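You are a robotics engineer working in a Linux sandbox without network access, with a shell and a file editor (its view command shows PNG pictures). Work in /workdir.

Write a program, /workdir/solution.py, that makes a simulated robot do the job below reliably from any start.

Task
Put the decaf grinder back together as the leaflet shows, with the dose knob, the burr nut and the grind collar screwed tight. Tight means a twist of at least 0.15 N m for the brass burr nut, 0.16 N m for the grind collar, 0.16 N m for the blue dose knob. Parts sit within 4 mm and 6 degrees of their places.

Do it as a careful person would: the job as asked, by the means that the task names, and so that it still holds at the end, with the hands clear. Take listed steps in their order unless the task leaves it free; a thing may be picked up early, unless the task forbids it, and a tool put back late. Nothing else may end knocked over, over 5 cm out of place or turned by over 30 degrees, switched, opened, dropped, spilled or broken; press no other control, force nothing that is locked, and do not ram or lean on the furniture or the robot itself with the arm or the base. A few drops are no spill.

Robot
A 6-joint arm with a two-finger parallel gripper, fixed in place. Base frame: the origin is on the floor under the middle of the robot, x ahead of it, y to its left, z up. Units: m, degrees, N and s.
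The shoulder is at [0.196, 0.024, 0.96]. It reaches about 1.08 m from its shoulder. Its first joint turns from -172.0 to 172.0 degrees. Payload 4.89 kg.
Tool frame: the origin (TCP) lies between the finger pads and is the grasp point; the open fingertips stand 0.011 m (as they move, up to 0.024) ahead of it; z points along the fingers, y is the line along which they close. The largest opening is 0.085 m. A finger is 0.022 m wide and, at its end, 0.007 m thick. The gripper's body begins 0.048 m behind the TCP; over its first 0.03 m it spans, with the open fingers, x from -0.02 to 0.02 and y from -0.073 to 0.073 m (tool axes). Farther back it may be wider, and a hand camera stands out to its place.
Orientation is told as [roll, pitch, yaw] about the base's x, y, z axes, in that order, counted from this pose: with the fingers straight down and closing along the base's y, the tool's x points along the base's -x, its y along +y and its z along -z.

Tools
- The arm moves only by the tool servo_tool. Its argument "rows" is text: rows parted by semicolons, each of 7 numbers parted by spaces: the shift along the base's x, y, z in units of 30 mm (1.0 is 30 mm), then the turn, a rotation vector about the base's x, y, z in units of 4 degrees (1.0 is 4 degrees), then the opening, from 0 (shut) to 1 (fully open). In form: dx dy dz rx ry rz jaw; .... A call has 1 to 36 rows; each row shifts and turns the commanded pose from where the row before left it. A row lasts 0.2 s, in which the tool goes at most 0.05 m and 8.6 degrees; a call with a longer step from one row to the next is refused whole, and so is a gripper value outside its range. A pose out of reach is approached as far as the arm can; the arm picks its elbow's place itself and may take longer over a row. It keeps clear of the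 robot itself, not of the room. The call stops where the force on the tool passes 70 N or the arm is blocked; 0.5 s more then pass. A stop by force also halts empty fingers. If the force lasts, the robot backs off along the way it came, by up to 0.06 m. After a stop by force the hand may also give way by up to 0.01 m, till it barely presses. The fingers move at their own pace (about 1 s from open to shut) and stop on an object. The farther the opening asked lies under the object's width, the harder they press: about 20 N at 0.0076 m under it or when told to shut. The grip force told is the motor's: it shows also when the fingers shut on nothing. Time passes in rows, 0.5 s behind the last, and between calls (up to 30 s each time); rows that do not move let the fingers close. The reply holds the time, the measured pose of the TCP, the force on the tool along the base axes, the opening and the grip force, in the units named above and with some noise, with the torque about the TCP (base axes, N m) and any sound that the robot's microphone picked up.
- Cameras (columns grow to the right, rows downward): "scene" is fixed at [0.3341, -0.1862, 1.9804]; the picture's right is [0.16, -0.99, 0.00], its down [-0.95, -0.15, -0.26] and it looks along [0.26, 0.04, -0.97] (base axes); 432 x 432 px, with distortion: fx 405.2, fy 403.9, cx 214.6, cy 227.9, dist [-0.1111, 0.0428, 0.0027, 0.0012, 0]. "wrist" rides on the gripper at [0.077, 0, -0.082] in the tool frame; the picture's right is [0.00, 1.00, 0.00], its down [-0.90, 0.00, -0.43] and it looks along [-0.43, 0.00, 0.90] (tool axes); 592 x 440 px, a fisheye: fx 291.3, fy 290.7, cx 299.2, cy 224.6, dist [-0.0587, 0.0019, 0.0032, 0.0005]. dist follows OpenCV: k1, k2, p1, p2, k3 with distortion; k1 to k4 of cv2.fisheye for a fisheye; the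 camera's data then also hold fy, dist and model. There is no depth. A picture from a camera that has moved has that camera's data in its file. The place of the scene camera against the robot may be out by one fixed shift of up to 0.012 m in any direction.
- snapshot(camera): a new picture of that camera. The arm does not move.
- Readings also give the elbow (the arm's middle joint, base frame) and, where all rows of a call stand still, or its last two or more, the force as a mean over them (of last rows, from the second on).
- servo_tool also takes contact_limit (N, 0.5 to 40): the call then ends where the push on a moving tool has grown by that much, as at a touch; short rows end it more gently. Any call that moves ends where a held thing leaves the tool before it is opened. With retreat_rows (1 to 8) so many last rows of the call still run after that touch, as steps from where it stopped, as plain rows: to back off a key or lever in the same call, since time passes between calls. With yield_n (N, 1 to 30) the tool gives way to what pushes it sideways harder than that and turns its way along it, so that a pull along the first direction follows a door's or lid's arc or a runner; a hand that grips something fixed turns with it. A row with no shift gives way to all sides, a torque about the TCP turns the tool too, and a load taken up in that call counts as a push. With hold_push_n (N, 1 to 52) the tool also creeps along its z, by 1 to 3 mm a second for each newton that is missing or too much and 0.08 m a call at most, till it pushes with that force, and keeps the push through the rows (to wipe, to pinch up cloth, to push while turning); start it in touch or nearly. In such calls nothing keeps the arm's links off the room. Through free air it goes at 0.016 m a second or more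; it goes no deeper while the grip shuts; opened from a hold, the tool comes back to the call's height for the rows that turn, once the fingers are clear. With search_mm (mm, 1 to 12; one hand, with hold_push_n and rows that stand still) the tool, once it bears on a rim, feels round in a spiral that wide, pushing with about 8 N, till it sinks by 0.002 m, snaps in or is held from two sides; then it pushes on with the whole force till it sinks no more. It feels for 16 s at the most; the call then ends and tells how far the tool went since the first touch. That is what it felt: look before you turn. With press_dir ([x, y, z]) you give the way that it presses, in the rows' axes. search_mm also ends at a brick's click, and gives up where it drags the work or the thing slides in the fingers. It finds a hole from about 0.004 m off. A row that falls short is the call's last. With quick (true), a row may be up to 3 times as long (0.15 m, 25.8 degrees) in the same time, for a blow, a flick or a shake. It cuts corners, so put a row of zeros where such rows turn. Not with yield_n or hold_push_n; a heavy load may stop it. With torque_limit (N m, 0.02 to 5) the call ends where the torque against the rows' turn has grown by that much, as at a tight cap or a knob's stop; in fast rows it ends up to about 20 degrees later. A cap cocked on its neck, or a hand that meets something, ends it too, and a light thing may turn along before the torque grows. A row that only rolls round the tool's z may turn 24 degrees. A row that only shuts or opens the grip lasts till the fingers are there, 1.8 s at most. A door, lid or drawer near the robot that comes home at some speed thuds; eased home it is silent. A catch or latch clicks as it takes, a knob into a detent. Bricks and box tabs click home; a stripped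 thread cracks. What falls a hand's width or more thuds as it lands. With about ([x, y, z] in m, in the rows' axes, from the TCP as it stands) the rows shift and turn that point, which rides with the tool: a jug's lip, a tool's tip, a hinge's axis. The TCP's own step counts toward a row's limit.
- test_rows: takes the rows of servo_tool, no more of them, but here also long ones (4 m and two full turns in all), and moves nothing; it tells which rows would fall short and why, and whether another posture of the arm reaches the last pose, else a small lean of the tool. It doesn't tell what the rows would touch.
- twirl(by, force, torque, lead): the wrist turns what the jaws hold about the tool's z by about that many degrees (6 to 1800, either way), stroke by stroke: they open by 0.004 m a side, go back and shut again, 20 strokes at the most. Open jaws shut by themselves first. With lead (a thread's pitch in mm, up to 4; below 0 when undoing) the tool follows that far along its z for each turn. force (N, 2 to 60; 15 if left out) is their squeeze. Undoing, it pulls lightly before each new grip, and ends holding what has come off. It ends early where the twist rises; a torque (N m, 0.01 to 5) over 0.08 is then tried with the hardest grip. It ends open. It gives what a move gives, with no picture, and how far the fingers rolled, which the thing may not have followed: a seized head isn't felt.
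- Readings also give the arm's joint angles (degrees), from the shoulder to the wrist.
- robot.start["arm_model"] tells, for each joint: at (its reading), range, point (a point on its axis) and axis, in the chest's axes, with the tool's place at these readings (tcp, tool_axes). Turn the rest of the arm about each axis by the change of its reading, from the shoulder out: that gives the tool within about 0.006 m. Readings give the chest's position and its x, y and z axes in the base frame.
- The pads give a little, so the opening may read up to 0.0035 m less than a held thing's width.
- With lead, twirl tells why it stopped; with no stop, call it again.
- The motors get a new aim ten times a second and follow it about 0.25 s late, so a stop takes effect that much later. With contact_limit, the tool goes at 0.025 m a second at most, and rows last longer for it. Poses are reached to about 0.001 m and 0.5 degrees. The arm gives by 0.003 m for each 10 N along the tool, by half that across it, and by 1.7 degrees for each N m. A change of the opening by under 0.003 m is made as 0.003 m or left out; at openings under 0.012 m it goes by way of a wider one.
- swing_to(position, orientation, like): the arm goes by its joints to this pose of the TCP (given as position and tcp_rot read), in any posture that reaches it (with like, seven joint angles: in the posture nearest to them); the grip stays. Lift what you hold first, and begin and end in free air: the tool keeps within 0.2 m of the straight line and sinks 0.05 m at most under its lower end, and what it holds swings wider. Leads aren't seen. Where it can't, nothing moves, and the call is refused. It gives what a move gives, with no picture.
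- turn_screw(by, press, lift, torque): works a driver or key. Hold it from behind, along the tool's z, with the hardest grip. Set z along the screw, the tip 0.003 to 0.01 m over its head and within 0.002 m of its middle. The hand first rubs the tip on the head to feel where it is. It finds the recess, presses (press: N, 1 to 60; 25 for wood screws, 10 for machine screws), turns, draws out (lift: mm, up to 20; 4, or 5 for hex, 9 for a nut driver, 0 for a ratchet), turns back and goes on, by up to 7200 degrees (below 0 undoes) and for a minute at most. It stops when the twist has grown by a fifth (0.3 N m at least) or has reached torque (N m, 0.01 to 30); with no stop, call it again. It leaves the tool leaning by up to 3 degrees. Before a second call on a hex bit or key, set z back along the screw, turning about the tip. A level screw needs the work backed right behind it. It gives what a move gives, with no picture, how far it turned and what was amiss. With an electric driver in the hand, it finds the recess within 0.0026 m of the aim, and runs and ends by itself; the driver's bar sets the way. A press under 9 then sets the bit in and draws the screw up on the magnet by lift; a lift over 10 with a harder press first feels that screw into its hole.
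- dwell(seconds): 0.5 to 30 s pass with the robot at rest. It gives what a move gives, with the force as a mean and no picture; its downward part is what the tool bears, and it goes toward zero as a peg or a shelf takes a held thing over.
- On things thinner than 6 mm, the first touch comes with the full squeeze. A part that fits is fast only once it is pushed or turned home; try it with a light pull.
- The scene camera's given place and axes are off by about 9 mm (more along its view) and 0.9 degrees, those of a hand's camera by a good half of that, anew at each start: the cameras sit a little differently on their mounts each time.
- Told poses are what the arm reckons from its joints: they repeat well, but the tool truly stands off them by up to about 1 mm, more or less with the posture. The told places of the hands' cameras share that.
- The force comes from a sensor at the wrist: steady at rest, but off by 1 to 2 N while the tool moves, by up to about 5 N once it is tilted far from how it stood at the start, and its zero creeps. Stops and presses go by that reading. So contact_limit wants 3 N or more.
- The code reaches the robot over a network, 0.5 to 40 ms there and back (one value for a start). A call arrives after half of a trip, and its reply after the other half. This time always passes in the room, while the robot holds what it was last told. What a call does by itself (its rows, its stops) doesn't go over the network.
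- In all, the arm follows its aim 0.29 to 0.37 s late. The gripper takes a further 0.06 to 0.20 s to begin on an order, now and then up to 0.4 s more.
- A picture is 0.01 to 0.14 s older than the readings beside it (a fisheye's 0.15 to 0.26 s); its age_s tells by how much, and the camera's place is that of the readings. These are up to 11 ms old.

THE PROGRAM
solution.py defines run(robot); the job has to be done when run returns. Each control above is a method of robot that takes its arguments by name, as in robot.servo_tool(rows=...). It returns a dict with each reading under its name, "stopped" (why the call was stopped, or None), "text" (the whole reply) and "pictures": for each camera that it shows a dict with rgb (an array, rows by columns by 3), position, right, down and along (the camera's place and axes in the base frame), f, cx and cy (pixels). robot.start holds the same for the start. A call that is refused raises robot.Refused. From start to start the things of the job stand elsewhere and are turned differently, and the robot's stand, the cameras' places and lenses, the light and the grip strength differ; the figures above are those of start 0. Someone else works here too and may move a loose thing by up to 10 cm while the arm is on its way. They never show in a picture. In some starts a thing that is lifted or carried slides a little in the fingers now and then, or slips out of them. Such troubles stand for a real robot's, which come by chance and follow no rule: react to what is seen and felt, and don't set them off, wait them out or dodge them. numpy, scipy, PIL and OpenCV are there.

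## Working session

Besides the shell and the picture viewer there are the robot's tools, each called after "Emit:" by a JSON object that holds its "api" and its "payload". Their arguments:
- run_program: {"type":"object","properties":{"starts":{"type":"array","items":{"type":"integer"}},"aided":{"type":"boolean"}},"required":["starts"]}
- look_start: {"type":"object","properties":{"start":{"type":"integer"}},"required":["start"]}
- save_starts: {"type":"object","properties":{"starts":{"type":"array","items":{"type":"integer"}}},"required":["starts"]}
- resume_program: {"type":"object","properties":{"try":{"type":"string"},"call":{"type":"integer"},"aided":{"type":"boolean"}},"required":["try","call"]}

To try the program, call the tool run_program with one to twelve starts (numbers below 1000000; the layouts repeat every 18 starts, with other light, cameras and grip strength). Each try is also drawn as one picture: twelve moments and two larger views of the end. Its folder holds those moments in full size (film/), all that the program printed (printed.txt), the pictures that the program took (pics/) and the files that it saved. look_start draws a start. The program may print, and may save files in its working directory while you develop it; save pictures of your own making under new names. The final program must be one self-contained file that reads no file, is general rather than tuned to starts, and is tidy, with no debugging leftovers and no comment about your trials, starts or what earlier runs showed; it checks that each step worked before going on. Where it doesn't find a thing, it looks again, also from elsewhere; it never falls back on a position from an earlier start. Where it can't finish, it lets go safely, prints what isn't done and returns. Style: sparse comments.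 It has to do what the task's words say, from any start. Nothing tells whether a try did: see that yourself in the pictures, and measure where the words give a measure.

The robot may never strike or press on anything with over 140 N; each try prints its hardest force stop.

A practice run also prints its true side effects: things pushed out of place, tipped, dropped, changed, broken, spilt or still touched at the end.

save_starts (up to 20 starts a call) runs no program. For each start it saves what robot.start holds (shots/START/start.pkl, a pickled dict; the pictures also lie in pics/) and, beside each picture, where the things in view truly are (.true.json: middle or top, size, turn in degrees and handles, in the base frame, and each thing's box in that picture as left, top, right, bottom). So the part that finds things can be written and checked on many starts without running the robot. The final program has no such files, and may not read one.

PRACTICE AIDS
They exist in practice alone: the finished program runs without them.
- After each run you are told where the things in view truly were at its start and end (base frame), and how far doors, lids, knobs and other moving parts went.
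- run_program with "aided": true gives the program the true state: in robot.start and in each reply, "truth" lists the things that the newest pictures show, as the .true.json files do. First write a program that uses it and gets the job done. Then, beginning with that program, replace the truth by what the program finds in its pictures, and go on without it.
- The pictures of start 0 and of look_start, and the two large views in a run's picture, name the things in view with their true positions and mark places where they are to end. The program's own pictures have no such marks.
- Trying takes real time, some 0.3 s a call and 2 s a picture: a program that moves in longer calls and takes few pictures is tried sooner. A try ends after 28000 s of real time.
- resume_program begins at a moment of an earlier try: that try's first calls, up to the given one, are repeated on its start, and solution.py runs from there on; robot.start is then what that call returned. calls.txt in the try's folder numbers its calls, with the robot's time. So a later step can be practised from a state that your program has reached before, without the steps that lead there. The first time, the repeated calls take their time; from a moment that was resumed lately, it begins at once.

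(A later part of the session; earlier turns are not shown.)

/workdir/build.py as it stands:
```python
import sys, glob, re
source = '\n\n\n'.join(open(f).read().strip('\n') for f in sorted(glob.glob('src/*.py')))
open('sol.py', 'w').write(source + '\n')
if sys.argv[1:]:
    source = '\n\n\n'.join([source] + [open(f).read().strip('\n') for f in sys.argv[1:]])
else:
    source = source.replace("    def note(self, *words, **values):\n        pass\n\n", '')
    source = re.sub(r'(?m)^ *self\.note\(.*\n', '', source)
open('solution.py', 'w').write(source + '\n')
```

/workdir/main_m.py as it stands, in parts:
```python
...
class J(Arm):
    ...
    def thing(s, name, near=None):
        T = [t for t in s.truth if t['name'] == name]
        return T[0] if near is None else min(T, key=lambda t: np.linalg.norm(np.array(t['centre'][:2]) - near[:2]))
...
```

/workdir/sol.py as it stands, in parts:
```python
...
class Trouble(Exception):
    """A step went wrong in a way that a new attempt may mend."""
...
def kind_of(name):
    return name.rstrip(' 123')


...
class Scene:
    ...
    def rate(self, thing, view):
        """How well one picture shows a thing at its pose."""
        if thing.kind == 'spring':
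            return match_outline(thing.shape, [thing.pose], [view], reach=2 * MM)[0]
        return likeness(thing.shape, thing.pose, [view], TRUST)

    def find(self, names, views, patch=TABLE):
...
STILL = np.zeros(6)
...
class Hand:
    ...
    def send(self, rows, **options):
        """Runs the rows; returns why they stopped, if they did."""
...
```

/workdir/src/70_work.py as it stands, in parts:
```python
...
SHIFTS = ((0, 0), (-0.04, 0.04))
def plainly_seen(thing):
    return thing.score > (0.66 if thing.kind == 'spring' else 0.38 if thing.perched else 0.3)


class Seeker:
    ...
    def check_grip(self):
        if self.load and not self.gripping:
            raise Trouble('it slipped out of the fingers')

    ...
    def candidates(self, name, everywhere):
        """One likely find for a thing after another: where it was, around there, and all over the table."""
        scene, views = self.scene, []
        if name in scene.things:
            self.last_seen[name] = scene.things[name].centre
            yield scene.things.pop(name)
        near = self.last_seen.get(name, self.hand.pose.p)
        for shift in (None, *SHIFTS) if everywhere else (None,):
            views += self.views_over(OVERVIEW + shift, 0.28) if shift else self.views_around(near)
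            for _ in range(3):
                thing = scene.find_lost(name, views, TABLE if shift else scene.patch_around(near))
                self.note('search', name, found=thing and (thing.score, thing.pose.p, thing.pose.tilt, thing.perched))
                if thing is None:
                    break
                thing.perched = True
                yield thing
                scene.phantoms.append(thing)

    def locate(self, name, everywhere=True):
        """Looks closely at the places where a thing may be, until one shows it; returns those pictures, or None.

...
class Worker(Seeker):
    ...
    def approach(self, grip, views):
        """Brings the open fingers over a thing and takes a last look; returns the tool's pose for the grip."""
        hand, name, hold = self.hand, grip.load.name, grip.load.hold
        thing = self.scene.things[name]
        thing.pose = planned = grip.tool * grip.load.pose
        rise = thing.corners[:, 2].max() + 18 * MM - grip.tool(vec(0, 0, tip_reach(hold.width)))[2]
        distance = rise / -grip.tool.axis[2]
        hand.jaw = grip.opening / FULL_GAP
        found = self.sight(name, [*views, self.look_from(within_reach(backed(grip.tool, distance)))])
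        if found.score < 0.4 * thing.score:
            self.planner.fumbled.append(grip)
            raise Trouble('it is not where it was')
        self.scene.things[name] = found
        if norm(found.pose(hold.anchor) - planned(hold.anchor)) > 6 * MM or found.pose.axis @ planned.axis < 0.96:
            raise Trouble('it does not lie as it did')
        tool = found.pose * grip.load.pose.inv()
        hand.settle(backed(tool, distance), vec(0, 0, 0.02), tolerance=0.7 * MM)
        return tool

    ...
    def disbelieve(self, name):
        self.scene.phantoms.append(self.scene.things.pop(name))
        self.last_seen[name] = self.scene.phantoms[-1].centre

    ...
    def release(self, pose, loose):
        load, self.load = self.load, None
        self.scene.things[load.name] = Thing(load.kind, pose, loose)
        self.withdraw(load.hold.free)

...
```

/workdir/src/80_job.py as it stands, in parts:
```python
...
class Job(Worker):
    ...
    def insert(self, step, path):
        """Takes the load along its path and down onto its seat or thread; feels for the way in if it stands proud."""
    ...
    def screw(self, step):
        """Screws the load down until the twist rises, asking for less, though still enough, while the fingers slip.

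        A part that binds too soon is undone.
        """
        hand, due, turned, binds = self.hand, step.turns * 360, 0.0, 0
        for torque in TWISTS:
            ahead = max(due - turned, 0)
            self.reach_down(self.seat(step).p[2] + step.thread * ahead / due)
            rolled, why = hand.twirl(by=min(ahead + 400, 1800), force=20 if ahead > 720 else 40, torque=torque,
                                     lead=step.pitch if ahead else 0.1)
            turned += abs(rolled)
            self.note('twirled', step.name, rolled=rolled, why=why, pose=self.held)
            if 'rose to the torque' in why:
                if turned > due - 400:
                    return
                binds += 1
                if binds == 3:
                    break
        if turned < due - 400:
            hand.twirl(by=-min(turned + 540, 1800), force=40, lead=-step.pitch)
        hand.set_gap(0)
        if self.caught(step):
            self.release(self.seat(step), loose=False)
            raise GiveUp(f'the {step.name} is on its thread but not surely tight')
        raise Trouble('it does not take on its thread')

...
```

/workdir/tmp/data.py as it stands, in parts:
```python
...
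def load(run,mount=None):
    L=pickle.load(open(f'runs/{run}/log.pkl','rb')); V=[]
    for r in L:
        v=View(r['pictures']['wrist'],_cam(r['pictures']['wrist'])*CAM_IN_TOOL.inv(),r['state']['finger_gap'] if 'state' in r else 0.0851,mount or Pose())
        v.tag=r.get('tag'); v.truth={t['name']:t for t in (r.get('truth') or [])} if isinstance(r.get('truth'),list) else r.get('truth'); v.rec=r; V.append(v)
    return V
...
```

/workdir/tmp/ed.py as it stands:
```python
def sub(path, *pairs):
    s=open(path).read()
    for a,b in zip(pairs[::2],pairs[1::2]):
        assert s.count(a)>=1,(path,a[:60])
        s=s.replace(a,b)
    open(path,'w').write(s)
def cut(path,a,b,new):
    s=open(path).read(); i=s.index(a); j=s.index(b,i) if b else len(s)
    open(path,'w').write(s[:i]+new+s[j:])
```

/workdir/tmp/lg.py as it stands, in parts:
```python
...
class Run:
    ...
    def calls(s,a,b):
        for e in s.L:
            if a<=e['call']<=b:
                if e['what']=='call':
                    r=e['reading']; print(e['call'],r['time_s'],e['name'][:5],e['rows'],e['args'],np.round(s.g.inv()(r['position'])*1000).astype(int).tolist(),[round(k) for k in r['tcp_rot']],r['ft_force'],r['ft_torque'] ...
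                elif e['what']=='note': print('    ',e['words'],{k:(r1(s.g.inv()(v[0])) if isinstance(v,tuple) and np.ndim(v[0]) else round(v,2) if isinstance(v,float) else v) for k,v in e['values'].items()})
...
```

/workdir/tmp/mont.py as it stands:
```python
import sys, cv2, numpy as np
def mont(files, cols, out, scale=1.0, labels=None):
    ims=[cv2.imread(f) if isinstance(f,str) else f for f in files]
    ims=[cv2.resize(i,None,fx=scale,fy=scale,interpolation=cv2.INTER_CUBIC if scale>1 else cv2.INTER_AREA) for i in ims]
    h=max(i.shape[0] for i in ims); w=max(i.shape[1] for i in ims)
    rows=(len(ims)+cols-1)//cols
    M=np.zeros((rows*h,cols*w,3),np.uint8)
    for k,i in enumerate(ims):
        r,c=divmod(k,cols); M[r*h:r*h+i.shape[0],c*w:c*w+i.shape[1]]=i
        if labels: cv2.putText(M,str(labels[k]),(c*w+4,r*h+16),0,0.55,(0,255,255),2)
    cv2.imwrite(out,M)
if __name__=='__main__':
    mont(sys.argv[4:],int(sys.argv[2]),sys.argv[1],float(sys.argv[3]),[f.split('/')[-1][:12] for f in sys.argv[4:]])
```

```bash
cd /workdir && python3 - <<'E'
import sys; sys.path.insert(0,'tmp')
from ed import *
sub('src/70_work.py',
"""    return thing.score > (0.66 if thing.kind == 'spring' else 0.38 if thing.perched else 0.3)
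""",
"""    if thing.kind == 'spring':
        return thing.score > (0.66 if thing.perched else 0.76)
    return thing.score > (0.38 if thing.perched else 0.3)
""",
'''        """One likely find for a thing after another: where it was, around there, and all over the table."""
        scene, views = self.scene, []
''',
'''        """Likely finds for a thing: where it was, around there, all over the table, and where it was disbelieved."""
        scene, views = self.scene, []
        doubted = [thing for thing in scene.phantoms if thing.kind == kind_of(name)]
''',
"""                yield thing
                scene.phantoms.append(thing)
""",
"""                yield thing
                scene.phantoms.append(thing)
            if shift == SHIFTS[0]:
                yield from sorted(doubted, key=lambda thing: -thing.score)[:1]
""",
"""            raise Trouble('it does not lie as it did')
""",
"""            found.perched = True
            raise Trouble('it does not lie as it did')
""")
sub('src/80_job.py',
"""        hand, due, turned, binds = self.hand, step.turns * 360, 0.0, 0
""",
"""        hand, due, turned, binds = self.hand, step.turns * 360, 0.0, 0
        hand.send([STILL] * 3, hold_push_n=4)
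        self.check_grip()
""",
"""            if 'rose to the torque' in why:
""",
"""            if hand.gap < self.load.hold.least:
                self.release(self.held, loose=True)
                self.disbelieve(step.name)
                raise Trouble('it fell off its thread')
            if 'rose to the torque' in why:
""")
E
python3 build.py dev/log.py
```

```text
(no output)
```

Emit:
{"api": "resume_program", "payload": {"try": "018_start83", "call": 78, "aided": true}}

```text
start 83: the program ran to its end; ended at 1132 s after 295 calls; force stops 0; side effects: none; picture: runs/019_start83/film.png
truly, at the start (base frame, m): grounds pan middle [0.551, -0.184, 0.753], turned -5.0 degrees; dosing star middle [0.664, -0.089, 0.753], turned -87.0 degrees; green sweeper middle [0.532, -0.066, 0.748], turned -68.0 degrees; clear doser ring middle [0.693, -0.204, 0.771], turned -100.0 degrees; silver doser lid middle [0.659, -0.397, 0.755], turned -106.0 degrees; lower burr middle [0.519, 0.202, 0.753], turned -111.0 degrees; small spring middle [0.598, 0.363, 0.748], turned 175.0 degrees; small spring middle [0.537, 0.062, 0.748], turned -42.0 degrees; upper burr carrier middle [0.845, 0.205, 0.767], turned 161.0 degrees; red stop pin middle [0.753, 0.198, 0.763], turned -42.0 degrees; bean hopper middle [0.847, -0.108, 0.795], turned -81.0 degrees; finger guard middle [0.527, -0.33, 0.77], turned -175.0 degrees; black hopper lid middle [0.949, -0.38, 0.755], turned 145.0 degrees; blue dose knob middle [0.88, 0.384, 0.747], turned 138.0 degrees; brass burr nut middle [0.826, 0.427, 0.747], turned -150.0 degrees; grind collar middle [0.629, 0.494, 0.769], turned 134.0 degrees
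truly, at the end (base frame, m): grounds pan middle [0.642, 0.049, 0.771], turned -90.0 degrees; clear doser ring middle [0.65, 0.05, 0.866], turned -86.0 degrees; silver doser lid middle [0.65, 0.05, 0.906], turned -76.0 degrees; bean hopper middle [0.77, 0.05, 1.014], turned -65.0 degrees; black hopper lid middle [0.769, 0.049, 1.073], turned 175.0 degrees; grind collar middle [0.77, 0.05, 0.947], turned 109.0 degrees; decaf grinder body middle [0.757, 0.048, 0.845], turned -90.0 degrees
pin: it slipped out of the fingers
The grinder is assembled.
time 1131.9 calls 373 cpu 24
```

```bash
cd /workdir; python3 tmp/lg.py 019_start83 88 104 | cut -c1-230; python3 - <<'E'
import sys; sys.path.insert(0,'tmp')
from lg import *
R=Run('019_start83')
C=[e for e in R.L if e['what']=='call']
for i,e in enumerate(C):
    if e['args'].get('hold_push_n')==4: R.calls(e['call']-1,e['call']+4); print()
E
```

```text
88 183.8 servo 36 {} [-131, 160, 82] [0, 0, 4] [0.7, 0.4, 0.1] [-0.07, 0.1, 0.0] 24.5  
89 188.6 servo 20 {} [-121, 1, 188] [0, 0, 0] [0.2, -0.1, -0.2] [-0.02, 0.04, 0.02] 24.5  
     ('hover', 'knob') {'pose': [-121.4, 0.2, 161.0], 'old': [-121.4, 0.2, 161.0]}
91 189.7 servo 2 {} [-120, 0, 188] [0, 0, 0] [0.4, 0.1, -0.3] [-0.04, 0.07, 0.01] 24.5  
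92 191.4 servo 5 {'contact_limit': 4} [-120, 1, 171] [0, 0, 0] [3.7, 3.0, -3.2] [-0.09, 0.02, 0.02] 24.5 stopped in row 5: the force on the tool changed by as much a 
     ('lowered', 'knob') {'height': np.float64(-0.0), 'pose': [-119.4, 0.5, 144.0]}
93 192.8 servo 3 {'hold_push_n': 4} [-120, 0, 171] [0, 0, 0] [-0.4, 0.8, 6.7] [-0.04, 0.1, 0.01] 24.5  
94 259.0 twirl 1 {'by': 1800, 'force': 20, 'torque': 0.24, 'lead': 1.25} [-120, 0, 168] [0, -1, -159] [0.6, -0.4, 0.0] [0.04, 0.08, -0.01] 37.5  ['fingers rolled: 1060.0', 'strokes: 7']
     ('twirled', 'knob') {'rolled': 1060.0, 'why': '', 'pose': [-120.7, 0.2, 141.2]}
95 323.4 twirl 1 {'by': 1500.0, 'force': 20, 'torque': 0.24, 'lead': 1.25} [-120, 0, 166] [-1, -1, -159] [0.8, -0.5, 0.1] [0.06, 0.11, 0.01] 37.5  ['fingers rolled: 900.0', 'strokes: 6']
     ('twirled', 'knob') {'rolled': 900.0, 'why': '', 'pose': [-120.8, 0.3, 139.3]}
96 360.5 twirl 1 {'by': 600.0, 'force': 40, 'torque': 0.24, 'lead': 1.25} [-119, 0, 166] [0, 1, -25] [0.9, -0.7, 0.0] [0.09, 0.11, 0.02] 36.5 the twist at the wrist rose to the torque asked for ['fingers rolled: 198.0', 'strokes: 
     ('twirled', 'knob') {'rolled': 198.0, 'why': 'the twist at the wrist rose to the torque asked for', 'pose': [-119.4, 0.3, 139.0]}
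97 362.1 servo 1 {} [-119, 0, 166] [0, 1, -25] [0.9, -0.5, 0.0] [0.07, 0.11, 0.02] 32.5  
98 364.0 servo 6 {} [-118, 0, 216] [0, 1, -25] [0.7, -0.8, -0.4] [0.09, 0.08, 0.02] 32.5  
     ('seen', 'knob') {'score': 0.71, 'there': 0.71, 'pose': [-119.8, 0.2, 137.1], 'old': [-120.0, 0.0, 137.0]}
100 365.0 servo 1 {} [-118, 0, 216] [0, 1, -25] [0.7, -0.6, -0.1] [0.06, 0.08, 0.01] 32.5  
101 367.8 servo 10 {} [-30, -281, 161] [0, 0, -29] [0.6, 0.1, 0.7] [-0.04, 0.09, 0.02] 32.5  
     ('sight', 'ring') {'score': 0.54, 'newest': 0.54, 'pose': [-77.6, -253.9, -0.0], 'old': [-77.5, -253.5, -0.2], 'up': False}
     ('stray', 'doser lid') {'score': 0.87}
     ('stray', 'guard') {'score': 0.78}
103 370.0 servo 5 {} [-100, -293, 104] [0, 0, -30] [0.5, -0.2, 0.5] [0.02, 0.05, 0.01] 16.5  
     ('sight', 'ring') {'score': 0.55, 'newest': 0.55, 'pose': [-77.9, -254.1, 0.1], 'old': [-77.6, -253.9, -0.0], 'up': False}
92 191.4 servo 5 {'contact_limit': 4} [-120, 1, 171] [0, 0, 0] [3.7, 3.0, -3.2] [-0.09, 0.02, 0.02] 24.5 stopped in row 5: the force on the tool changed by as much a 
     ('lowered', 'knob') {'height': np.float64(-0.0), 'pose': [-119.4, 0.5, 144.0]}
93 192.8 servo 3 {'hold_push_n': 4} [-120, 0, 171] [0, 0, 0] [-0.4, 0.8, 6.7] [-0.04, 0.1, 0.01] 24.5  
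94 259.0 twirl 1 {'by': 1800, 'force': 20, 'torque': 0.24, 'lead': 1.25} [-120, 0, 168] [0, -1, -159] [0.6, -0.4, 0.0] [0.04, 0.08, -0.01] 37.5  ['fingers rolled: 1060.0', 'strokes: 7']
     ('twirled', 'knob') {'rolled': 1060.0, 'why': '', 'pose': [-120.7, 0.2, 141.2]}
95 323.4 twirl 1 {'by': 1500.0, 'force': 20, 'torque': 0.24, 'lead': 1.25} [-120, 0, 166] [-1, -1, -159] [0.8, -0.5, 0.1] [0.06, 0.11, 0.01] 37.5  ['fingers rolled: 900.0', 'strokes: 6']
     ('twirled', 'knob') {'rolled': 900.0, 'why': '', 'pose': [-120.8, 0.3, 139.3]}
96 360.5 twirl 1 {'by': 600.0, 'force': 40, 'torque': 0.24, 'lead': 1.25} [-119, 0, 166] [0, 1, -25] [0.9, -0.7, 0.0] [0.09, 0.11, 0.02] 36.5 the twist at the wrist rose to the torque asked for ['fingers rolled: 198.0', 'strokes: 4', 'stopped: the twist at the wrist rose to the torque asked for']
     ('twirled', 'knob') {'rolled': 198.0, 'why': 'the twist at the wrist rose to the torque asked for', 'pose': [-119.4, 0.3, 139.0]}
97 362.1 servo 1 {} [-119, 0, 166] [0, 1, -25] [0.9, -0.5, 0.0] [0.07, 0.11, 0.02] 32.5  

166 477.1 servo 5 {'contact_limit': 4} [0, 1, 231] [0, 0, -15] [1.3, 0.0, 1.5] [0.04, 0.09, 0.01] 20.5 stopped in row 5: the force on the tool changed by as much a 
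     ('lowered', 'nut') {'height': np.float64(0.0), 'pose': [0.5, 0.3, 203.8]}
167 478.4 servo 3 {'hold_push_n': 4} [0, 1, 231] [0, 0, -15] [1.1, 0.1, 3.6] [0.01, 0.12, 0.0] 20.5  
168 543.5 twirl 1 {'by': 1800, 'force': 20, 'torque': 0.24, 'lead': 1.25} [0, 0, 228] [0, -1, -155] [1.1, 0.1, 0.7] [-0.02, 0.15, 0.0] 31.5  ['fingers rolled: 1040.0', 'strokes: 7']
     ('twirled', 'nut') {'rolled': 1040.0, 'why': '', 'pose': [-0.7, -0.1, 201.0]}
169 606.7 twirl 1 {'by': 1520.0, 'force': 20, 'torque': 0.24, 'lead': 1.25} [0, 0, 225] [-1, -1, -155] [0.9, -0.2, 0.7] [0.03, 0.12, 0.01] 31.5  ['fingers rolled: 900.0', 'strokes: 6']
     ('twirled', 'nut') {'rolled': 900.0, 'why': '', 'pose': [-0.8, -0.2, 198.1]}
170 671.9 twirl 1 {'by': 620.0, 'force': 40, 'torque': 0.24, 'lead': 1.25} [0, 0, 223] [0, -1, 97] [0.8, -0.4, 0.6] [0.02, 0.09, -0.01] 31.5 the twist at the wrist rose to the torque asked for ['fingers rolled: 479.0', 'strokes: 7', 'stopped: the twist at the wrist rose to the torque asked for']
     ('twirled', 'nut') {'rolled': 479.0, 'why': 'the twist at the wrist rose to the torque asked for', 'pose': [-0.1, 1.0, 196.2]}
171 673.5 servo 1 {} [0, 0, 223] [0, -1, 97] [0.7, -0.1, 0.8] [-0.02, 0.08, 0.0] 27.5  

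259 839.5 servo 15 {'contact_limit': 4} [0, 0, 246] [0, 0, 0] [0.5, 0.3, -4.2] [-0.32, 0.2, 0.0] 55.5 stopped in row 15: the force on the tool changed by as much  
     ('lowered', 'collar') {'height': np.float64(0.0), 'pose': [0.4, 0.2, 184.7]}
260 840.8 servo 3 {'hold_push_n': 4} [0, 0, 246] [0, 0, 0] [0.7, -0.2, 0.3] [0.21, 0.19, 0.02] 55.5  
261 909.4 twirl 1 {'by': 1480.0, 'force': 20, 'torque': 0.24, 'lead': 2.2} [0, 0, 240] [1, 0, -159] [1.4, 0.4, 0.2] [-0.08, 0.18, -0.02] 70.5  ['fingers rolled: 1060.0', 'strokes: 7']
     ('twirled', 'collar') {'rolled': 1060.0, 'why': '', 'pose': [0.9, -0.1, 179.2]}
262 932.8 twirl 1 {'by': 420.0, 'force': 40, 'torque': 0.24, 'lead': 2.2} [0, 0, 240] [0, -1, 2] [1.3, 0.1, 0.5] [-0.03, 0.16, -0.02] 69.5 the twist at the wrist rose to the torque asked for ['fingers rolled: 17.0', 'strokes: 2', 'stopped: the twist at the wrist rose to the torque asked for']
     ('twirled', 'collar') {'rolled': 17.0, 'why': 'the twist at the wrist rose to the torque asked for', 'pose': [0.3, -0.1, 179.2]}
263 934.1 servo 1 {} [0, 0, 240] [0, -1, 2] [1.6, -0.1, 0.2] [0.0, 0.2, -0.02] 61.5  
264 936.0 servo 6 {} [-1, 1, 290] [0, -1, 2] [1.3, 0.2, -0.6] [-0.04, 0.16, -0.01] 61.5  
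```

```bash
cd /workdir && rm -rf tmp/src_run020 && cp -r src tmp/src_run020; python3 - <<'E'
import sys,collections; sys.path.insert(0,'tmp')
from lg import *
C=collections.Counter()
for f in sorted(glob.glob('runs/01[3589]*')):
    R=Run(f)
    for e in R.L:
        if e['what']=='call':
            for x in e['extra']:
                if 'heard' in x: C[x,e['name']]+=1
print(C)
E
timeout 300 python3 tmp/mock.py 0.1 0 | tail -5; df -h . | tail -1
```

```text
Counter({('heard: thud', 'servo_tool'): 7})
   mock slip spring 2 90
spring 2: it slipped out of the fingers
The grinder is assembled.
runs/010_start0 cpu 19 sim 849 pics 104 picks 18 {} ('spring 2', 90, [-76.0, 84.0, 6.0], {'grinder': 1, 'pan': 32})
/dev/vda        252G  1.8G   80G   3% /
```

Emit:
{"api": "run_program", "payload": {"starts": [88,89,90,91,92,93,94,95,96,97,98,99], "aided": true}}

```text
start 88: the program ran to its end; ended at 1121 s after 424 calls; force stops 0; side effects: none; picture: runs/020_start88/film.png
truly, at the start (base frame, m): grounds pan middle [0.659, -0.273, 0.753], turned 5.0 degrees; dosing star middle [0.785, -0.212, 0.753], turned -25.0 degrees; green sweeper middle [0.637, -0.146, 0.748], turned -37.0 degrees; clear doser ring middle [0.798, -0.344, 0.771], turned -91.0 degrees; silver doser lid middle [0.714, -0.501, 0.755], turned 164.0 degrees; lower burr middle [0.816, 0.102, 0.753], turned -60.0 degrees; upper burr carrier middle [0.935, 0.18, 0.767], turned -115.0 degrees; red stop pin middle [0.594, 0.034, 0.763], turned -19.0 degrees; bean hopper middle [1.103, -0.153, 0.79], turned 79.0 degrees; finger guard middle [0.849, -0.474, 0.77], turned -16.0 degrees; black hopper lid middle [1.065, -0.349, 0.755], turned 53.0 degrees; blue dose knob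 middle [0.643, -0.082, 0.747], turned -70.0 degrees; brass burr nut middle [0.814, 0.227, 0.747], turned -172.0 degrees; grind collar middle [0.878, 0.332, 0.769], turned -22.0 degrees
truly, at the end (base frame, m): grounds pan middle [0.742, -0.049, 0.771], turned -90.0 degrees; clear doser ring middle [0.75, -0.05, 0.866], turned -76.0 degrees; silver doser lid middle [0.75, -0.049, 0.906], turned -166.0 degrees; red stop pin middle [0.87, -0.119, 0.913], turned -94.0 degrees; bean hopper middle [0.87, -0.05, 1.014], turned 80.0 degrees; black hopper lid middle [0.871, -0.05, 1.073], turned 69.0 degrees; grind collar middle [0.87, -0.05, 0.947], turned -49.0 degrees; decaf grinder body middle [0.857, -0.051, 0.845], turned -90.0 degrees
spring 3: it slipped out of the fingers
carrier: it slipped out of the fingers
The grinder is assembled.
time 1121.3 calls 424 cpu 70

start 89: the program ran to its end; ended at 1012 s after 352 calls; force stops 0; side effects: none; picture: runs/020_start89/film.png
truly, at the start (base frame, m): grounds pan middle [0.549, -0.277, 0.753], turned -92.0 degrees; dosing star middle [0.706, -0.193, 0.753], turned -92.0 degrees; green sweeper middle [0.513, -0.046, 0.748], turned 74.0 degrees; clear doser ring middle [0.705, -0.299, 0.771], turned -85.0 degrees; silver doser lid middle [0.595, -0.453, 0.755], turned -105.0 degrees; lower burr middle [0.708, 0.198, 0.753], turned -85.0 degrees; small spring middle [0.516, 0.244, 0.748], turned 156.0 degrees; small spring middle [0.541, 0.164, 0.748], turned 8.0 degrees; upper burr carrier middle [0.83, 0.175, 0.767], turned 46.0 degrees; red stop pin middle [0.515, 0.109, 0.763], turned -110.0 degrees; bean hopper middle [0.883, -0.167, 0.79], turned 149.0 degrees; finger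 guard middle [0.698, -0.437, 0.77], turned 90.0 degrees; black hopper lid middle [0.846, -0.322, 0.755], turned -89.0 degrees; blue dose knob middle [0.544, 0.049, 0.747], turned -45.0 degrees; brass burr nut middle [0.657, 0.415, 0.747], turned -55.0 degrees; grind collar middle [0.797, 0.358, 0.769], turned 39.0 degrees
truly, at the end (base frame, m): grounds pan middle [0.642, -0.001, 0.771], turned -90.0 degrees; clear doser ring middle [0.651, 0.0, 0.866], turned -54.0 degrees; silver doser lid middle [0.651, 0.0, 0.906], turned -58.0 degrees; bean hopper middle [0.771, 0.0, 1.014], turned 165.0 degrees; black hopper lid middle [0.77, 0.001, 1.073], turned -74.0 degrees; grind collar middle [0.77, 0.0, 0.947], turned 10.0 degrees; decaf grinder body middle [0.757, -0.002, 0.845], turned -90.0 degrees
The grinder is assembled.
time 1011.6 calls 352 cpu 50

start 90: the program ran to its end; ended at 1411 s after 522 calls; force stops 0; side effects: none; picture: runs/020_start90/film.png
truly, at the start (base frame, m): grounds pan middle [0.502, -0.411, 0.753], turned -2.0 degrees; dosing star middle [0.613, -0.283, 0.753], turned -106.0 degrees; green sweeper middle [0.493, -0.237, 0.748], turned 130.0 degrees; clear doser ring middle [0.617, -0.423, 0.771], turned -84.0 degrees; silver doser lid middle [0.519, -0.56, 0.755], turned -52.0 degrees; lower burr middle [0.658, 0.08, 0.753], turned -67.0 degrees; small spring middle [0.577, 0.085, 0.746], turned 107.0 degrees; small spring middle [0.515, 0.294, 0.748], turned 17.0 degrees; upper burr carrier middle [0.778, 0.064, 0.767], turned 78.0 degrees; red stop pin middle [0.47, 0.085, 0.763], turned -45.0 degrees; bean hopper middle [0.856, -0.269, 0.79], turned 113.0 degrees; finger guard middle [0.673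, -0.526, 0.77], turned 46.0 degrees; black hopper lid middle [0.823, -0.445, 0.755], turned -113.0 degrees; blue dose knob middle [0.6, 0.29, 0.747], turned -34.0 degrees; brass burr nut middle [0.708, 0.332, 0.747], turned -49.0 degrees; grind collar middle [0.744, 0.222, 0.769], turned -24.0 degrees
truly, at the end (base frame, m): grounds pan middle [0.592, -0.1, 0.771], turned -90.0 degrees; dosing star middle [0.6, -0.1, 0.848], turned -90.0 degrees; clear doser ring middle [0.599, -0.1, 0.866], turned -53.0 degrees; silver doser lid middle [0.6, -0.1, 0.906], turned -23.0 degrees; bean hopper middle [0.72, -0.1, 1.014], turned 113.0 degrees; black hopper lid middle [0.72, -0.1, 1.073], turned -102.0 degrees; grind collar middle [0.72, -0.1, 0.947], turned -51.0 degrees; decaf grinder body middle [0.707, -0.102, 0.845], turned -90.0 degrees
spring 3: it slipped out of the fingers
spring 3: the fingers missed it
spring 3: it cannot be gripped where it seems to be
collar: it slipped out of the fingers
The grinder is assembled.
time 1410.6 calls 522 cpu 107

start 91: the program ran to its end; ended at 1126 s after 389 calls; force stops 0; side effects: none; picture: runs/020_start91/film.png
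truly, at the start (base frame, m): grounds pan middle [0.16, -0.585, 0.753], turned -40.0 degrees; dosing star middle [0.346, -0.602, 0.753], turned -141.0 degrees; green sweeper middle [0.269, -0.673, 0.748], turned 78.0 degrees; clear doser ring middle [0.266, -0.909, 0.771], turned -54.0 degrees; silver doser lid middle [0.054, -0.747, 0.755], turned -75.0 degrees; lower burr middle [0.657, -0.151, 0.753], turned -40.0 degrees; upper burr carrier middle [0.659, -0.412, 0.767], turned -47.0 degrees; red stop pin middle [0.611, -0.219, 0.771], turned -13.0 degrees; bean hopper middle [0.441, -0.669, 0.795], turned -134.0 degrees; finger guard middle [0.147, -0.807, 0.77], turned -55.0 degrees; black hopper lid middle [0.447, -0.871, 0.755], turned -115.0 degrees; blue dose knob middle [0.607, -0.338, 0.747], turned 167.0 degrees; brass burr nut middle [0.484, -0.179, 0.747], turned -86.0 degrees; grind collar middle [0.803, -0.294, 0.769], turned -59.0 degrees
truly, at the end (base frame, m): grounds pan middle [0.419, -0.418, 0.771], turned -135.0 degrees; clear doser ring middle [0.424, -0.424, 0.866], turned -26.0 degrees; silver doser lid middle [0.424, -0.424, 0.906], turned -30.0 degrees; bean hopper middle [0.51, -0.509, 1.014], turned -119.0 degrees; black hopper lid middle [0.509, -0.508, 1.073], turned -99.0 degrees; grind collar middle [0.509, -0.509, 0.947], turned -87.0 degrees; decaf grinder body middle [0.499, -0.5, 0.845], turned -135.0 degrees
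spring 1: it is not where it was
guard: it slipped out of the fingers
The grinder is assembled.
time 1126.1 calls 389 cpu 58

start 92: the program did not end by itself; ended at 38 s after 26 calls; force stops 0; side effects: none; picture: runs/020_start92/film.png
truly, at the start (base frame, m): grounds pan middle [0.611, -0.289, 0.753], turned -86.0 degrees; dosing star middle [0.751, -0.147, 0.753], turned -86.0 degrees; green sweeper middle [0.628, -0.43, 0.748], turned -22.0 degrees; clear doser ring middle [0.759, -0.264, 0.771], turned -75.0 degrees; silver doser lid middle [0.764, -0.411, 0.755], turned -115.0 degrees; lower burr middle [0.75, 0.166, 0.753], turned 129.0 degrees; upper burr carrier middle [0.877, 0.173, 0.767], turned -58.0 degrees; red stop pin middle [0.568, 0.111, 0.763], turned -9.0 degrees; bean hopper middle [0.927, -0.186, 0.795], turned -75.0 degrees; finger guard middle [0.596, -0.115, 0.77], turned 160.0 degrees; black hopper lid middle [0.946, -0.404, 0.755], turned -66.0 degrees; blue dose knob middle [0.588, 0.067, 0.747], turned 120.0 degrees; brass burr nut middle [0.693, 0.454, 0.747], turned -118.0 degrees; grind collar middle [0.891, 0.31, 0.769], turned -89.0 degrees
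truly, at the end (base frame, m): grounds pan middle [0.611, -0.289, 0.753], turned -86.0 degrees; dosing star middle [0.751, -0.147, 0.753], turned -86.0 degrees; green sweeper middle [0.628, -0.43, 0.748], turned -22.0 degrees; clear doser ring middle [0.759, -0.264, 0.771], turned -75.0 degrees; silver doser lid middle [0.764, -0.411, 0.755], turned -115.0 degrees; lower burr middle [0.75, 0.166, 0.753], turned 129.0 degrees; small spring middle [0.645, 0.187, 0.756], turned -15.0 degrees; small spring middle [0.838, 0.407, 0.748], turned -66.0 degrees; small spring middle [0.6, -0.031, 0.748], turned 141.0 degrees; upper burr carrier middle [0.877, 0.173, 0.767], turned -58.0 degrees; red stop pin middle [0.568, 0.111, 0.763], turned -9.0 degrees; bean hopper middle [0.927, -0.186, 0.795], turned -75.0 degrees; finger guard middle [0.596, -0.115, 0.77], turned 160.0 degrees; black hopper lid middle [0.946, -0.404, 0.755], turned -66.0 degrees; blue dose knob middle [0.588, 0.067, 0.747], turned 120.0 degrees; brass burr nut middle [0.693, 0.454, 0.747], turned -118.0 degrees

start 93: the program ran to its end; ended at 1071 s after 378 calls; force stops 0; side effects: none; picture: runs/020_start93/film.png
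truly, at the start (base frame, m): grounds pan middle [0.587, -0.339, 0.753], turned 0.0 degrees; dosing star middle [0.645, -0.21, 0.753], turned -84.0 degrees; green sweeper middle [0.571, -0.215, 0.748], turned -99.0 degrees; clear doser ring middle [0.815, -0.538, 0.771], turned -104.0 degrees; silver doser lid middle [0.59, -0.487, 0.755], turned 155.0 degrees; lower burr middle [0.517, -0.038, 0.753], turned 22.0 degrees; upper burr carrier middle [0.848, 0.111, 0.767], turned -73.0 degrees; red stop pin middle [0.549, 0.175, 0.763], turned -114.0 degrees; bean hopper middle [0.814, -0.231, 0.795], turned -86.0 degrees; finger guard middle [0.713, -0.379, 0.77], turned 146.0 degrees; black hopper lid middle [0.946, -0.362, 0.755], turned 89.0 degrees; blue dose knob middle [0.537, 0.309, 0.747], turned -68.0 degrees; brass burr nut middle [0.724, 0.143, 0.747], turned 21.0 degrees; grind collar middle [0.823, 0.249, 0.769], turned -96.0 degrees
truly, at the end (base frame, m): grounds pan middle [0.642, -0.051, 0.771], turned -90.0 degrees; dosing star middle [0.65, -0.05, 0.848], turned -90.0 degrees; clear doser ring middle [0.65, -0.051, 0.866], turned -75.0 degrees; silver doser lid middle [0.651, -0.051, 0.906], turned -175.0 degrees; bean hopper middle [0.77, -0.051, 1.014], turned -71.0 degrees; black hopper lid middle [0.77, -0.05, 1.073], turned 105.0 degrees; grind collar middle [0.77, -0.05, 0.947], turned -106.0 degrees; decaf grinder body middle [0.756, -0.052, 0.845], turned -90.0 degrees
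spring 3: it slipped out of the fingers
The grinder is assembled.
time 1071.4 calls 378 cpu 56

start 94: the program ran to its end; ended at 1061 s after 367 calls; force stops 0; side effects: none; picture: runs/020_start94/film.png
truly, at the start (base frame, m): grounds pan middle [0.599, -0.353, 0.753], turned -4.0 degrees; dosing star middle [0.742, -0.197, 0.753], turned -84.0 degrees; green sweeper middle [0.594, -0.125, 0.748], turned 111.0 degrees; clear doser ring middle [0.722, -0.316, 0.771], turned -88.0 degrees; silver doser lid middle [0.706, -0.528, 0.755], turned -171.0 degrees; lower burr middle [0.753, 0.116, 0.753], turned -161.0 degrees; small spring middle [0.606, 0.029, 0.756], turned 115.0 degrees; small spring middle [0.56, 0.126, 0.756], turned -127.0 degrees; upper burr carrier middle [0.88, 0.127, 0.767], turned -63.0 degrees; red stop pin middle [0.686, 0.137, 0.763], turned -96.0 degrees; bean hopper middle [0.957, -0.501, 0.79], turned -1.0 degrees; finger guard middle [0.72, -0.419, 0.77], turned 127.0 degrees; black hopper lid middle [0.904, -0.368, 0.755], turned -91.0 degrees; blue dose knob middle [0.591, 0.222, 0.747], turned 172.0 degrees; brass burr nut middle [0.7, 0.336, 0.747], turned -27.0 degrees; grind collar middle [0.851, 0.312, 0.769], turned 138.0 degrees
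truly, at the end (base frame, m): grounds pan middle [0.689, -0.051, 0.771], turned -90.0 degrees; dosing star middle [0.7, -0.05, 0.848], turned -91.0 degrees; clear doser ring middle [0.7, -0.05, 0.866], turned -72.0 degrees; silver doser lid middle [0.7, -0.05, 0.906], turned -141.0 degrees; bean hopper middle [0.82, -0.05, 1.014], turned 35.0 degrees; black hopper lid middle [0.82, -0.05, 1.073], turned -76.0 degrees; grind collar middle [0.82, -0.05, 0.947], turned 111.0 degrees; decaf grinder body middle [0.807, -0.052, 0.845], turned -90.0 degrees
The grinder is assembled.
time 1061.0 calls 367 cpu 55

start 95: the program ran to its end; ended at 1230 s after 439 calls; force stops 0; side effects: none; picture: runs/020_start95/film.png
truly, at the start (base frame, m): grounds pan middle [0.517, -0.409, 0.753], turned 11.0 degrees; dosing star middle [0.678, -0.276, 0.753], turned -40.0 degrees; green sweeper middle [0.547, -0.298, 0.748], turned -140.0 degrees; clear doser ring middle [0.644, -0.415, 0.771], turned -86.0 degrees; silver doser lid middle [0.623, -0.584, 0.755], turned -56.0 degrees; lower burr middle [0.685, 0.066, 0.753], turned 136.0 degrees; upper burr carrier middle [0.807, 0.055, 0.767], turned -82.0 degrees; red stop pin middle [0.469, -0.157, 0.763], turned 38.0 degrees; bean hopper middle [0.853, -0.27, 0.795], turned -108.0 degrees; finger guard middle [0.776, -0.618, 0.77], turned -170.0 degrees; black hopper lid middle [0.793, -0.418, 0.755], turned -94.0 degrees; blue dose knob middle [0.577, 0.223, 0.747], turned 65.0 degrees; brass burr nut middle [0.501, 0.237, 0.747], turned -64.0 degrees; grind collar middle [0.777, 0.212, 0.769], turned -91.0 degrees
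truly, at the end (base frame, m): grounds pan middle [0.592, -0.1, 0.771], turned -89.0 degrees; clear doser ring middle [0.601, -0.1, 0.866], turned -56.0 degrees; silver doser lid middle [0.6, -0.1, 0.906], turned -17.0 degrees; bean hopper middle [0.72, -0.1, 1.014], turned -108.0 degrees; black hopper lid middle [0.72, -0.101, 1.073], turned -77.0 degrees; grind collar middle [0.72, -0.1, 0.947], turned -119.0 degrees; decaf grinder body middle [0.707, -0.101, 0.845], turned -90.0 degrees
star: it slipped out of the fingers
doser lid: it slipped out of the fingers
spring 2: it slipped out of the fingers
hopper lid: it slipped out of the fingers
The grinder is assembled.
time 1230.2 calls 439 cpu 63

start 96: the program ran to its end; ended at 1060 s after 341 calls; force stops 0; side effects: none; picture: runs/020_start96/film.png
truly, at the start (base frame, m): grounds pan middle [0.453, -0.408, 0.753], turned 4.0 degrees; dosing star middle [0.599, -0.191, 0.753], turned -93.0 degrees; green sweeper middle [0.507, -0.266, 0.748], turned -14.0 degrees; clear doser ring middle [0.63, -0.339, 0.771], turned -82.0 degrees; silver doser lid middle [0.592, -0.478, 0.755], turned -48.0 degrees; lower burr middle [0.636, 0.099, 0.753], turned -9.0 degrees; upper burr carrier middle [0.756, 0.103, 0.767], turned -83.0 degrees; red stop pin middle [0.424, -0.203, 0.763], turned 105.0 degrees; bean hopper middle [0.836, -0.18, 0.778], turned 103.0 degrees; finger guard middle [0.78, -0.445, 0.77], turned 178.0 degrees; black hopper lid middle [0.88, -0.347, 0.755], turned -3.0 degrees; blue dose knob middle [0.576, 0.168, 0.747], turned 159.0 degrees; brass burr nut middle [0.763, 0.196, 0.747], turned 75.0 degrees; grind collar middle [0.673, 0.339, 0.769], turned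 -171.0 degrees; decaf grinder body middle [0.657, -0.052, 0.845], turned -90.0 degrees
truly, at the end (base frame, m): grounds pan middle [0.542, -0.05, 0.771], turned -90.0 degrees; clear doser ring middle [0.55, -0.05, 0.866], turned -68.0 degrees; silver doser lid middle [0.549, -0.05, 0.906], turned -18.0 degrees; bean hopper middle [0.669, -0.05, 1.014], turned 96.0 degrees; black hopper lid middle [0.67, -0.051, 1.073], turned 13.0 degrees; grind collar middle [0.67, -0.05, 0.947], turned 163.0 degrees; decaf grinder body middle [0.657, -0.051, 0.845], turned -90.0 degrees
The grinder is assembled.
time 1060.4 calls 341 cpu 51

start 97: the program ran to its end; ended at 1143 s after 434 calls; force stops 0; side effects: none; picture: runs/020_start97/film.png
truly, at the start (base frame, m): grounds pan middle [0.504, -0.186, 0.753], turned -14.0 degrees; dosing star middle [0.648, -0.126, 0.753], turned -101.0 degrees; green sweeper middle [0.489, -0.057, 0.748], turned 61.0 degrees; clear doser ring middle [0.642, -0.252, 0.771], turned -112.0 degrees; silver doser lid middle [0.569, -0.393, 0.755], turned -100.0 degrees; lower burr middle [0.681, 0.217, 0.753], turned -89.0 degrees; small spring middle [0.467, 0.094, 0.748], turned 40.0 degrees; small spring middle [0.639, 0.285, 0.748], turned -19.0 degrees; small spring middle [0.451, 0.05, 0.748], turned -29.0 degrees; upper burr carrier middle [0.797, 0.268, 0.767], turned -167.0 degrees; red stop pin middle [0.615, 0.342, 0.763], turned -159.0 degrees; bean hopper middle [0.835, -0.117, 0.795], turned -72.0 degrees; finger guard middle [0.858, -0.386, 0.77], turned -125.0 degrees; black hopper lid middle [0.78, -0.265, 0.755], turned -90.0 degrees; blue dose knob middle [0.479, 0.327, 0.747],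 turned 2.0 degrees; brass burr nut middle [0.474, 0.219, 0.747], turned -73.0 degrees
truly, at the end (base frame, m): grounds pan middle [0.592, 0.049, 0.771], turned -90.0 degrees; clear doser ring middle [0.601, 0.05, 0.866], turned -81.0 degrees; silver doser lid middle [0.601, 0.049, 0.906], turned -55.0 degrees; bean hopper middle [0.721, 0.049, 1.014], turned -58.0 degrees; black hopper lid middle [0.721, 0.049, 1.073], turned -57.0 degrees; grind collar middle [0.72, 0.05, 0.947], turned 140.0 degrees; decaf grinder body middle [0.707, 0.048, 0.845], turned -90.0 degrees
guard: it slipped out of the fingers
hopper lid: it slipped out of the fingers
hopper lid: it slipped out of the fingers
The grinder is assembled.
time 1143.5 calls 434 cpu 55

start 98: the program ran to its end; ended at 1099 s after 402 calls; force stops 0; side effects: none; picture: runs/020_start98/film.png
truly, at the start (base frame, m): grounds pan middle [0.612, -0.306, 0.753], turned -3.0 degrees; dosing star middle [0.704, -0.153, 0.753], turned -67.0 degrees; green sweeper middle [0.59, -0.005, 0.748], turned 46.0 degrees; clear doser ring middle [0.787, -0.303, 0.771], turned -103.0 degrees; silver doser lid middle [0.65, -0.483, 0.755], turned 17.0 degrees; lower burr middle [0.747, 0.134, 0.753], turned -128.0 degrees; upper burr carrier middle [0.876, 0.173, 0.767], turned -65.0 degrees; red stop pin middle [0.647, 0.424, 0.763], turned -105.0 degrees; bean hopper middle [0.933, -0.17, 0.795], turned -115.0 degrees; finger guard middle [0.862, -0.535, 0.77], turned -47.0 degrees; black hopper lid middle [1.055, -0.386, 0.755], turned -104.0 degrees; blue dose knob middle [0.576, 0.062, 0.747], turned -43.0 degrees; brass burr nut middle [0.93, 0.297, 0.747], turned 3.0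 degrees; grind collar middle [0.855, 0.424, 0.769], turned -173.0 degrees
truly, at the end (base frame, m): grounds pan middle [0.692, 0.001, 0.771], turned -90.0 degrees; clear doser ring middle [0.7, 0.0, 0.866], turned -87.0 degrees; silver doser lid middle [0.701, 0.001, 0.906], turned 47.0 degrees; bean hopper middle [0.82, 0.0, 1.014], turned -99.0 degrees; black hopper lid middle [0.82, 0.001, 1.073], turned -89.0 degrees; grind collar middle [0.82, 0.0, 0.947], turned 159.0 degrees; decaf grinder body middle [0.807, -0.001, 0.845], turned -90.0 degrees
carrier: it slipped out of the fingers
The grinder is assembled.
time 1099.4 calls 402 cpu 55

start 99: the program ran to its end; ended at 1091 s after 388 calls; force stops 0; side effects: none; picture: runs/020_start99/film.png
truly, at the start (base frame, m): grounds pan middle [0.674, -0.337, 0.753], turned 10.0 degrees; dosing star middle [0.773, -0.196, 0.753], turned -129.0 degrees; green sweeper middle [0.69, -0.195, 0.748], turned -88.0 degrees; clear doser ring middle [0.856, -0.346, 0.771], turned -91.0 degrees; silver doser lid middle [0.719, -0.519, 0.755], turned -165.0 degrees; lower burr middle [0.679, 0.379, 0.753], turned 6.0 degrees; upper burr carrier middle [0.899, 0.137, 0.767], turned 150.0 degrees; red stop pin middle [0.861, 0.222, 0.763], turned 96.0 degrees; bean hopper middle [0.95, -0.221, 0.795], turned -86.0 degrees; finger guard middle [0.854, -0.491, 0.77], turned 45.0 degrees; black hopper lid middle [1.104, -0.228, 0.755], turned 108.0 degrees; blue dose knob middle [0.803, 0.219, 0.747], turned -66.0 degrees; brass burr nut middle [0.659, -0.007, 0.747], turned 136.0 degrees; grind collar middle [0.892, 0.362, 0.769], turned -17.0 degrees
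truly, at the end (base frame, m): grounds pan middle [0.742, -0.051, 0.771], turned -90.0 degrees; clear doser ring middle [0.75, -0.051, 0.866], turned -72.0 degrees; silver doser lid middle [0.75, -0.052, 0.906], turned -138.0 degrees; red stop pin middle [0.87, -0.119, 0.913], turned 6.0 degrees; bean hopper middle [0.871, -0.05, 1.014], turned -71.0 degrees; black hopper lid middle [0.87, -0.051, 1.073], turned 108.0 degrees; grind collar middle [0.87, -0.05, 0.947], turned -40.0 degrees; decaf grinder body middle [0.857, -0.052, 0.845], turned -90.0 degrees
The grinder is assembled.
time 1090.7 calls 388 cpu 55
```

```bash
cd /workdir; ls -la runs/020_start92 runs/020_start93 | head -40; cat runs/020_start92/printed.txt; tail -3 runs/020_start92/calls.txt; free -m; (dmesg 2>/dev/null | tail -20); cat /sys/fs/cgroup/memory.max /sys/fs/cgroup/memory.events /sys/fs/cgroup/memory.peak 2>/dev/null; ls -la --time-style=full-iso runs/020_*/solution.py runs/020_*/calls.txt
```

```text
runs/020_start92:
total 1212
drwxr-xr-x  4 agent agent    4096 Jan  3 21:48 .
drwxr-xr-x 94 agent agent    4096 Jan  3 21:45 ..
-rw-r--r--  1 agent agent     505 Jan  1  1970 calls.txt
drwxr-xr-x  2 agent agent    4096 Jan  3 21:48 film
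-rw-r--r--  1 agent agent 1111131 Jan  1  1970 film.png
drwxr-xr-x  2 agent agent    4096 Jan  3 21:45 pics
-rw-r--r--  1 agent agent       0 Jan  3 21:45 printed.txt
-rw-r--r--  1 agent agent  103896 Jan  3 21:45 solution.py

runs/020_start93:
total 1900
drwxr-xr-x  4 agent agent    4096 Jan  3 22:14 .
drwxr-xr-x 94 agent agent    4096 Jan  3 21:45 ..
-rw-r--r--  1 agent agent    8305 Jan  1  1970 calls.txt
drwxr-xr-x  2 agent agent    4096 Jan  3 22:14 film
-rw-r--r--  1 agent agent 1243756 Jan  1  1970 film.png
-rw-r--r--  1 agent agent  552110 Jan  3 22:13 log.pkl
drwxr-xr-x  2 agent agent   12288 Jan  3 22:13 pics
-rw-r--r--  1 agent agent      95 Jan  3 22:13 printed.txt
-rw-r--r--  1 agent agent  103896 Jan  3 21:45 solution.py
24 35.5 s snapshot
25 37.9 s servo_tool
26 38.0 s snapshot
               total        used        free      shared  buff/cache   available
Mem:            3984         347        3621          13         242        3637
Swap:              0           0           0
-rw-r--r-- 1 agent agent   9381 1970-01-01 00:00:00.000000000 +0000 runs/020_start88/calls.txt
-rw-r--r-- 1 agent agent 103896 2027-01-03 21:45:02.606388499 +0000 runs/020_start88/solution.py
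-rw-r--r-- 1 agent agent   7705 1970-01-01 00:00:00.000000000 +0000 runs/020_start89/calls.txt
-rw-r--r-- 1 agent agent 103896 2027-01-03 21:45:02.629043211 +0000 runs/020_start89/solution.py
-rw-r--r-- 1 agent agent  11634 1970-01-01 00:00:00.000000000 +0000 runs/020_start90/calls.txt
-rw-r--r-- 1 agent agent 103896 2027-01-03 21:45:35.378078556 +0000 runs/020_start90/solution.py
-rw-r--r-- 1 agent agent   8575 1970-01-01 00:00:00.000000000 +0000 runs/020_start91/calls.txt
-rw-r--r-- 1 agent agent 103896 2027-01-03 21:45:17.661914070 +0000 runs/020_start91/solution.py
-rw-r--r-- 1 agent agent    505 1970-01-01 00:00:00.000000000 +0000 runs/020_start92/calls.txt
-rw-r--r-- 1 agent agent 103896 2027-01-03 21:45:00.438508389 +0000 runs/020_start92/solution.py
-rw-r--r-- 1 agent agent   8305 1970-01-01 00:00:00.000000000 +0000 runs/020_start93/calls.txt
-rw-r--r-- 1 agent agent 103896 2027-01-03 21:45:35.225924972 +0000 runs/020_start93/solution.py
-rw-r--r-- 1 agent agent   8082 1970-01-01 00:00:00.000000000 +0000 runs/020_start94/calls.txt
-rw-r--r-- 1 agent agent 103896 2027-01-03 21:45:15.192143016 +0000 runs/020_start94/solution.py
-rw-r--r-- 1 agent agent   9725 1970-01-01 00:00:00.000000000 +0000 runs/020_start95/calls.txt
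-rw-r--r-- 1 agent agent 103896 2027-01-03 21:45:18.121125150 +0000 runs/020_start95/solution.py
-rw-r--r-- 1 agent agent   7465 1970-01-01 00:00:00.000000000 +0000 runs/020_start96/calls.txt
-rw-r--r-- 1 agent agent 103896 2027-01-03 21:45:17.982618506 +0000 runs/020_start96/solution.py
-rw-r--r-- 1 agent agent   9607 1970-01-01 00:00:00.000000000 +0000 runs/020_start97/calls.txt
-rw-r--r-- 1 agent agent 103896 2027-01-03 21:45:33.891542499 +0000 runs/020_start97/solution.py
-rw-r--r-- 1 agent agent   8864 1970-01-01 00:00:00.000000000 +0000 runs/020_start98/calls.txt
-rw-r--r-- 1 agent agent 103896 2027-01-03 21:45:32.526614421 +0000 runs/020_start98/solution.py
-rw-r--r-- 1 agent agent   8574 1970-01-01 00:00:00.000000000 +0000 runs/020_start99/calls.txt
-rw-r--r-- 1 agent agent 103896 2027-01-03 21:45:02.466672123 +0000 runs/020_start99/solution.py
```

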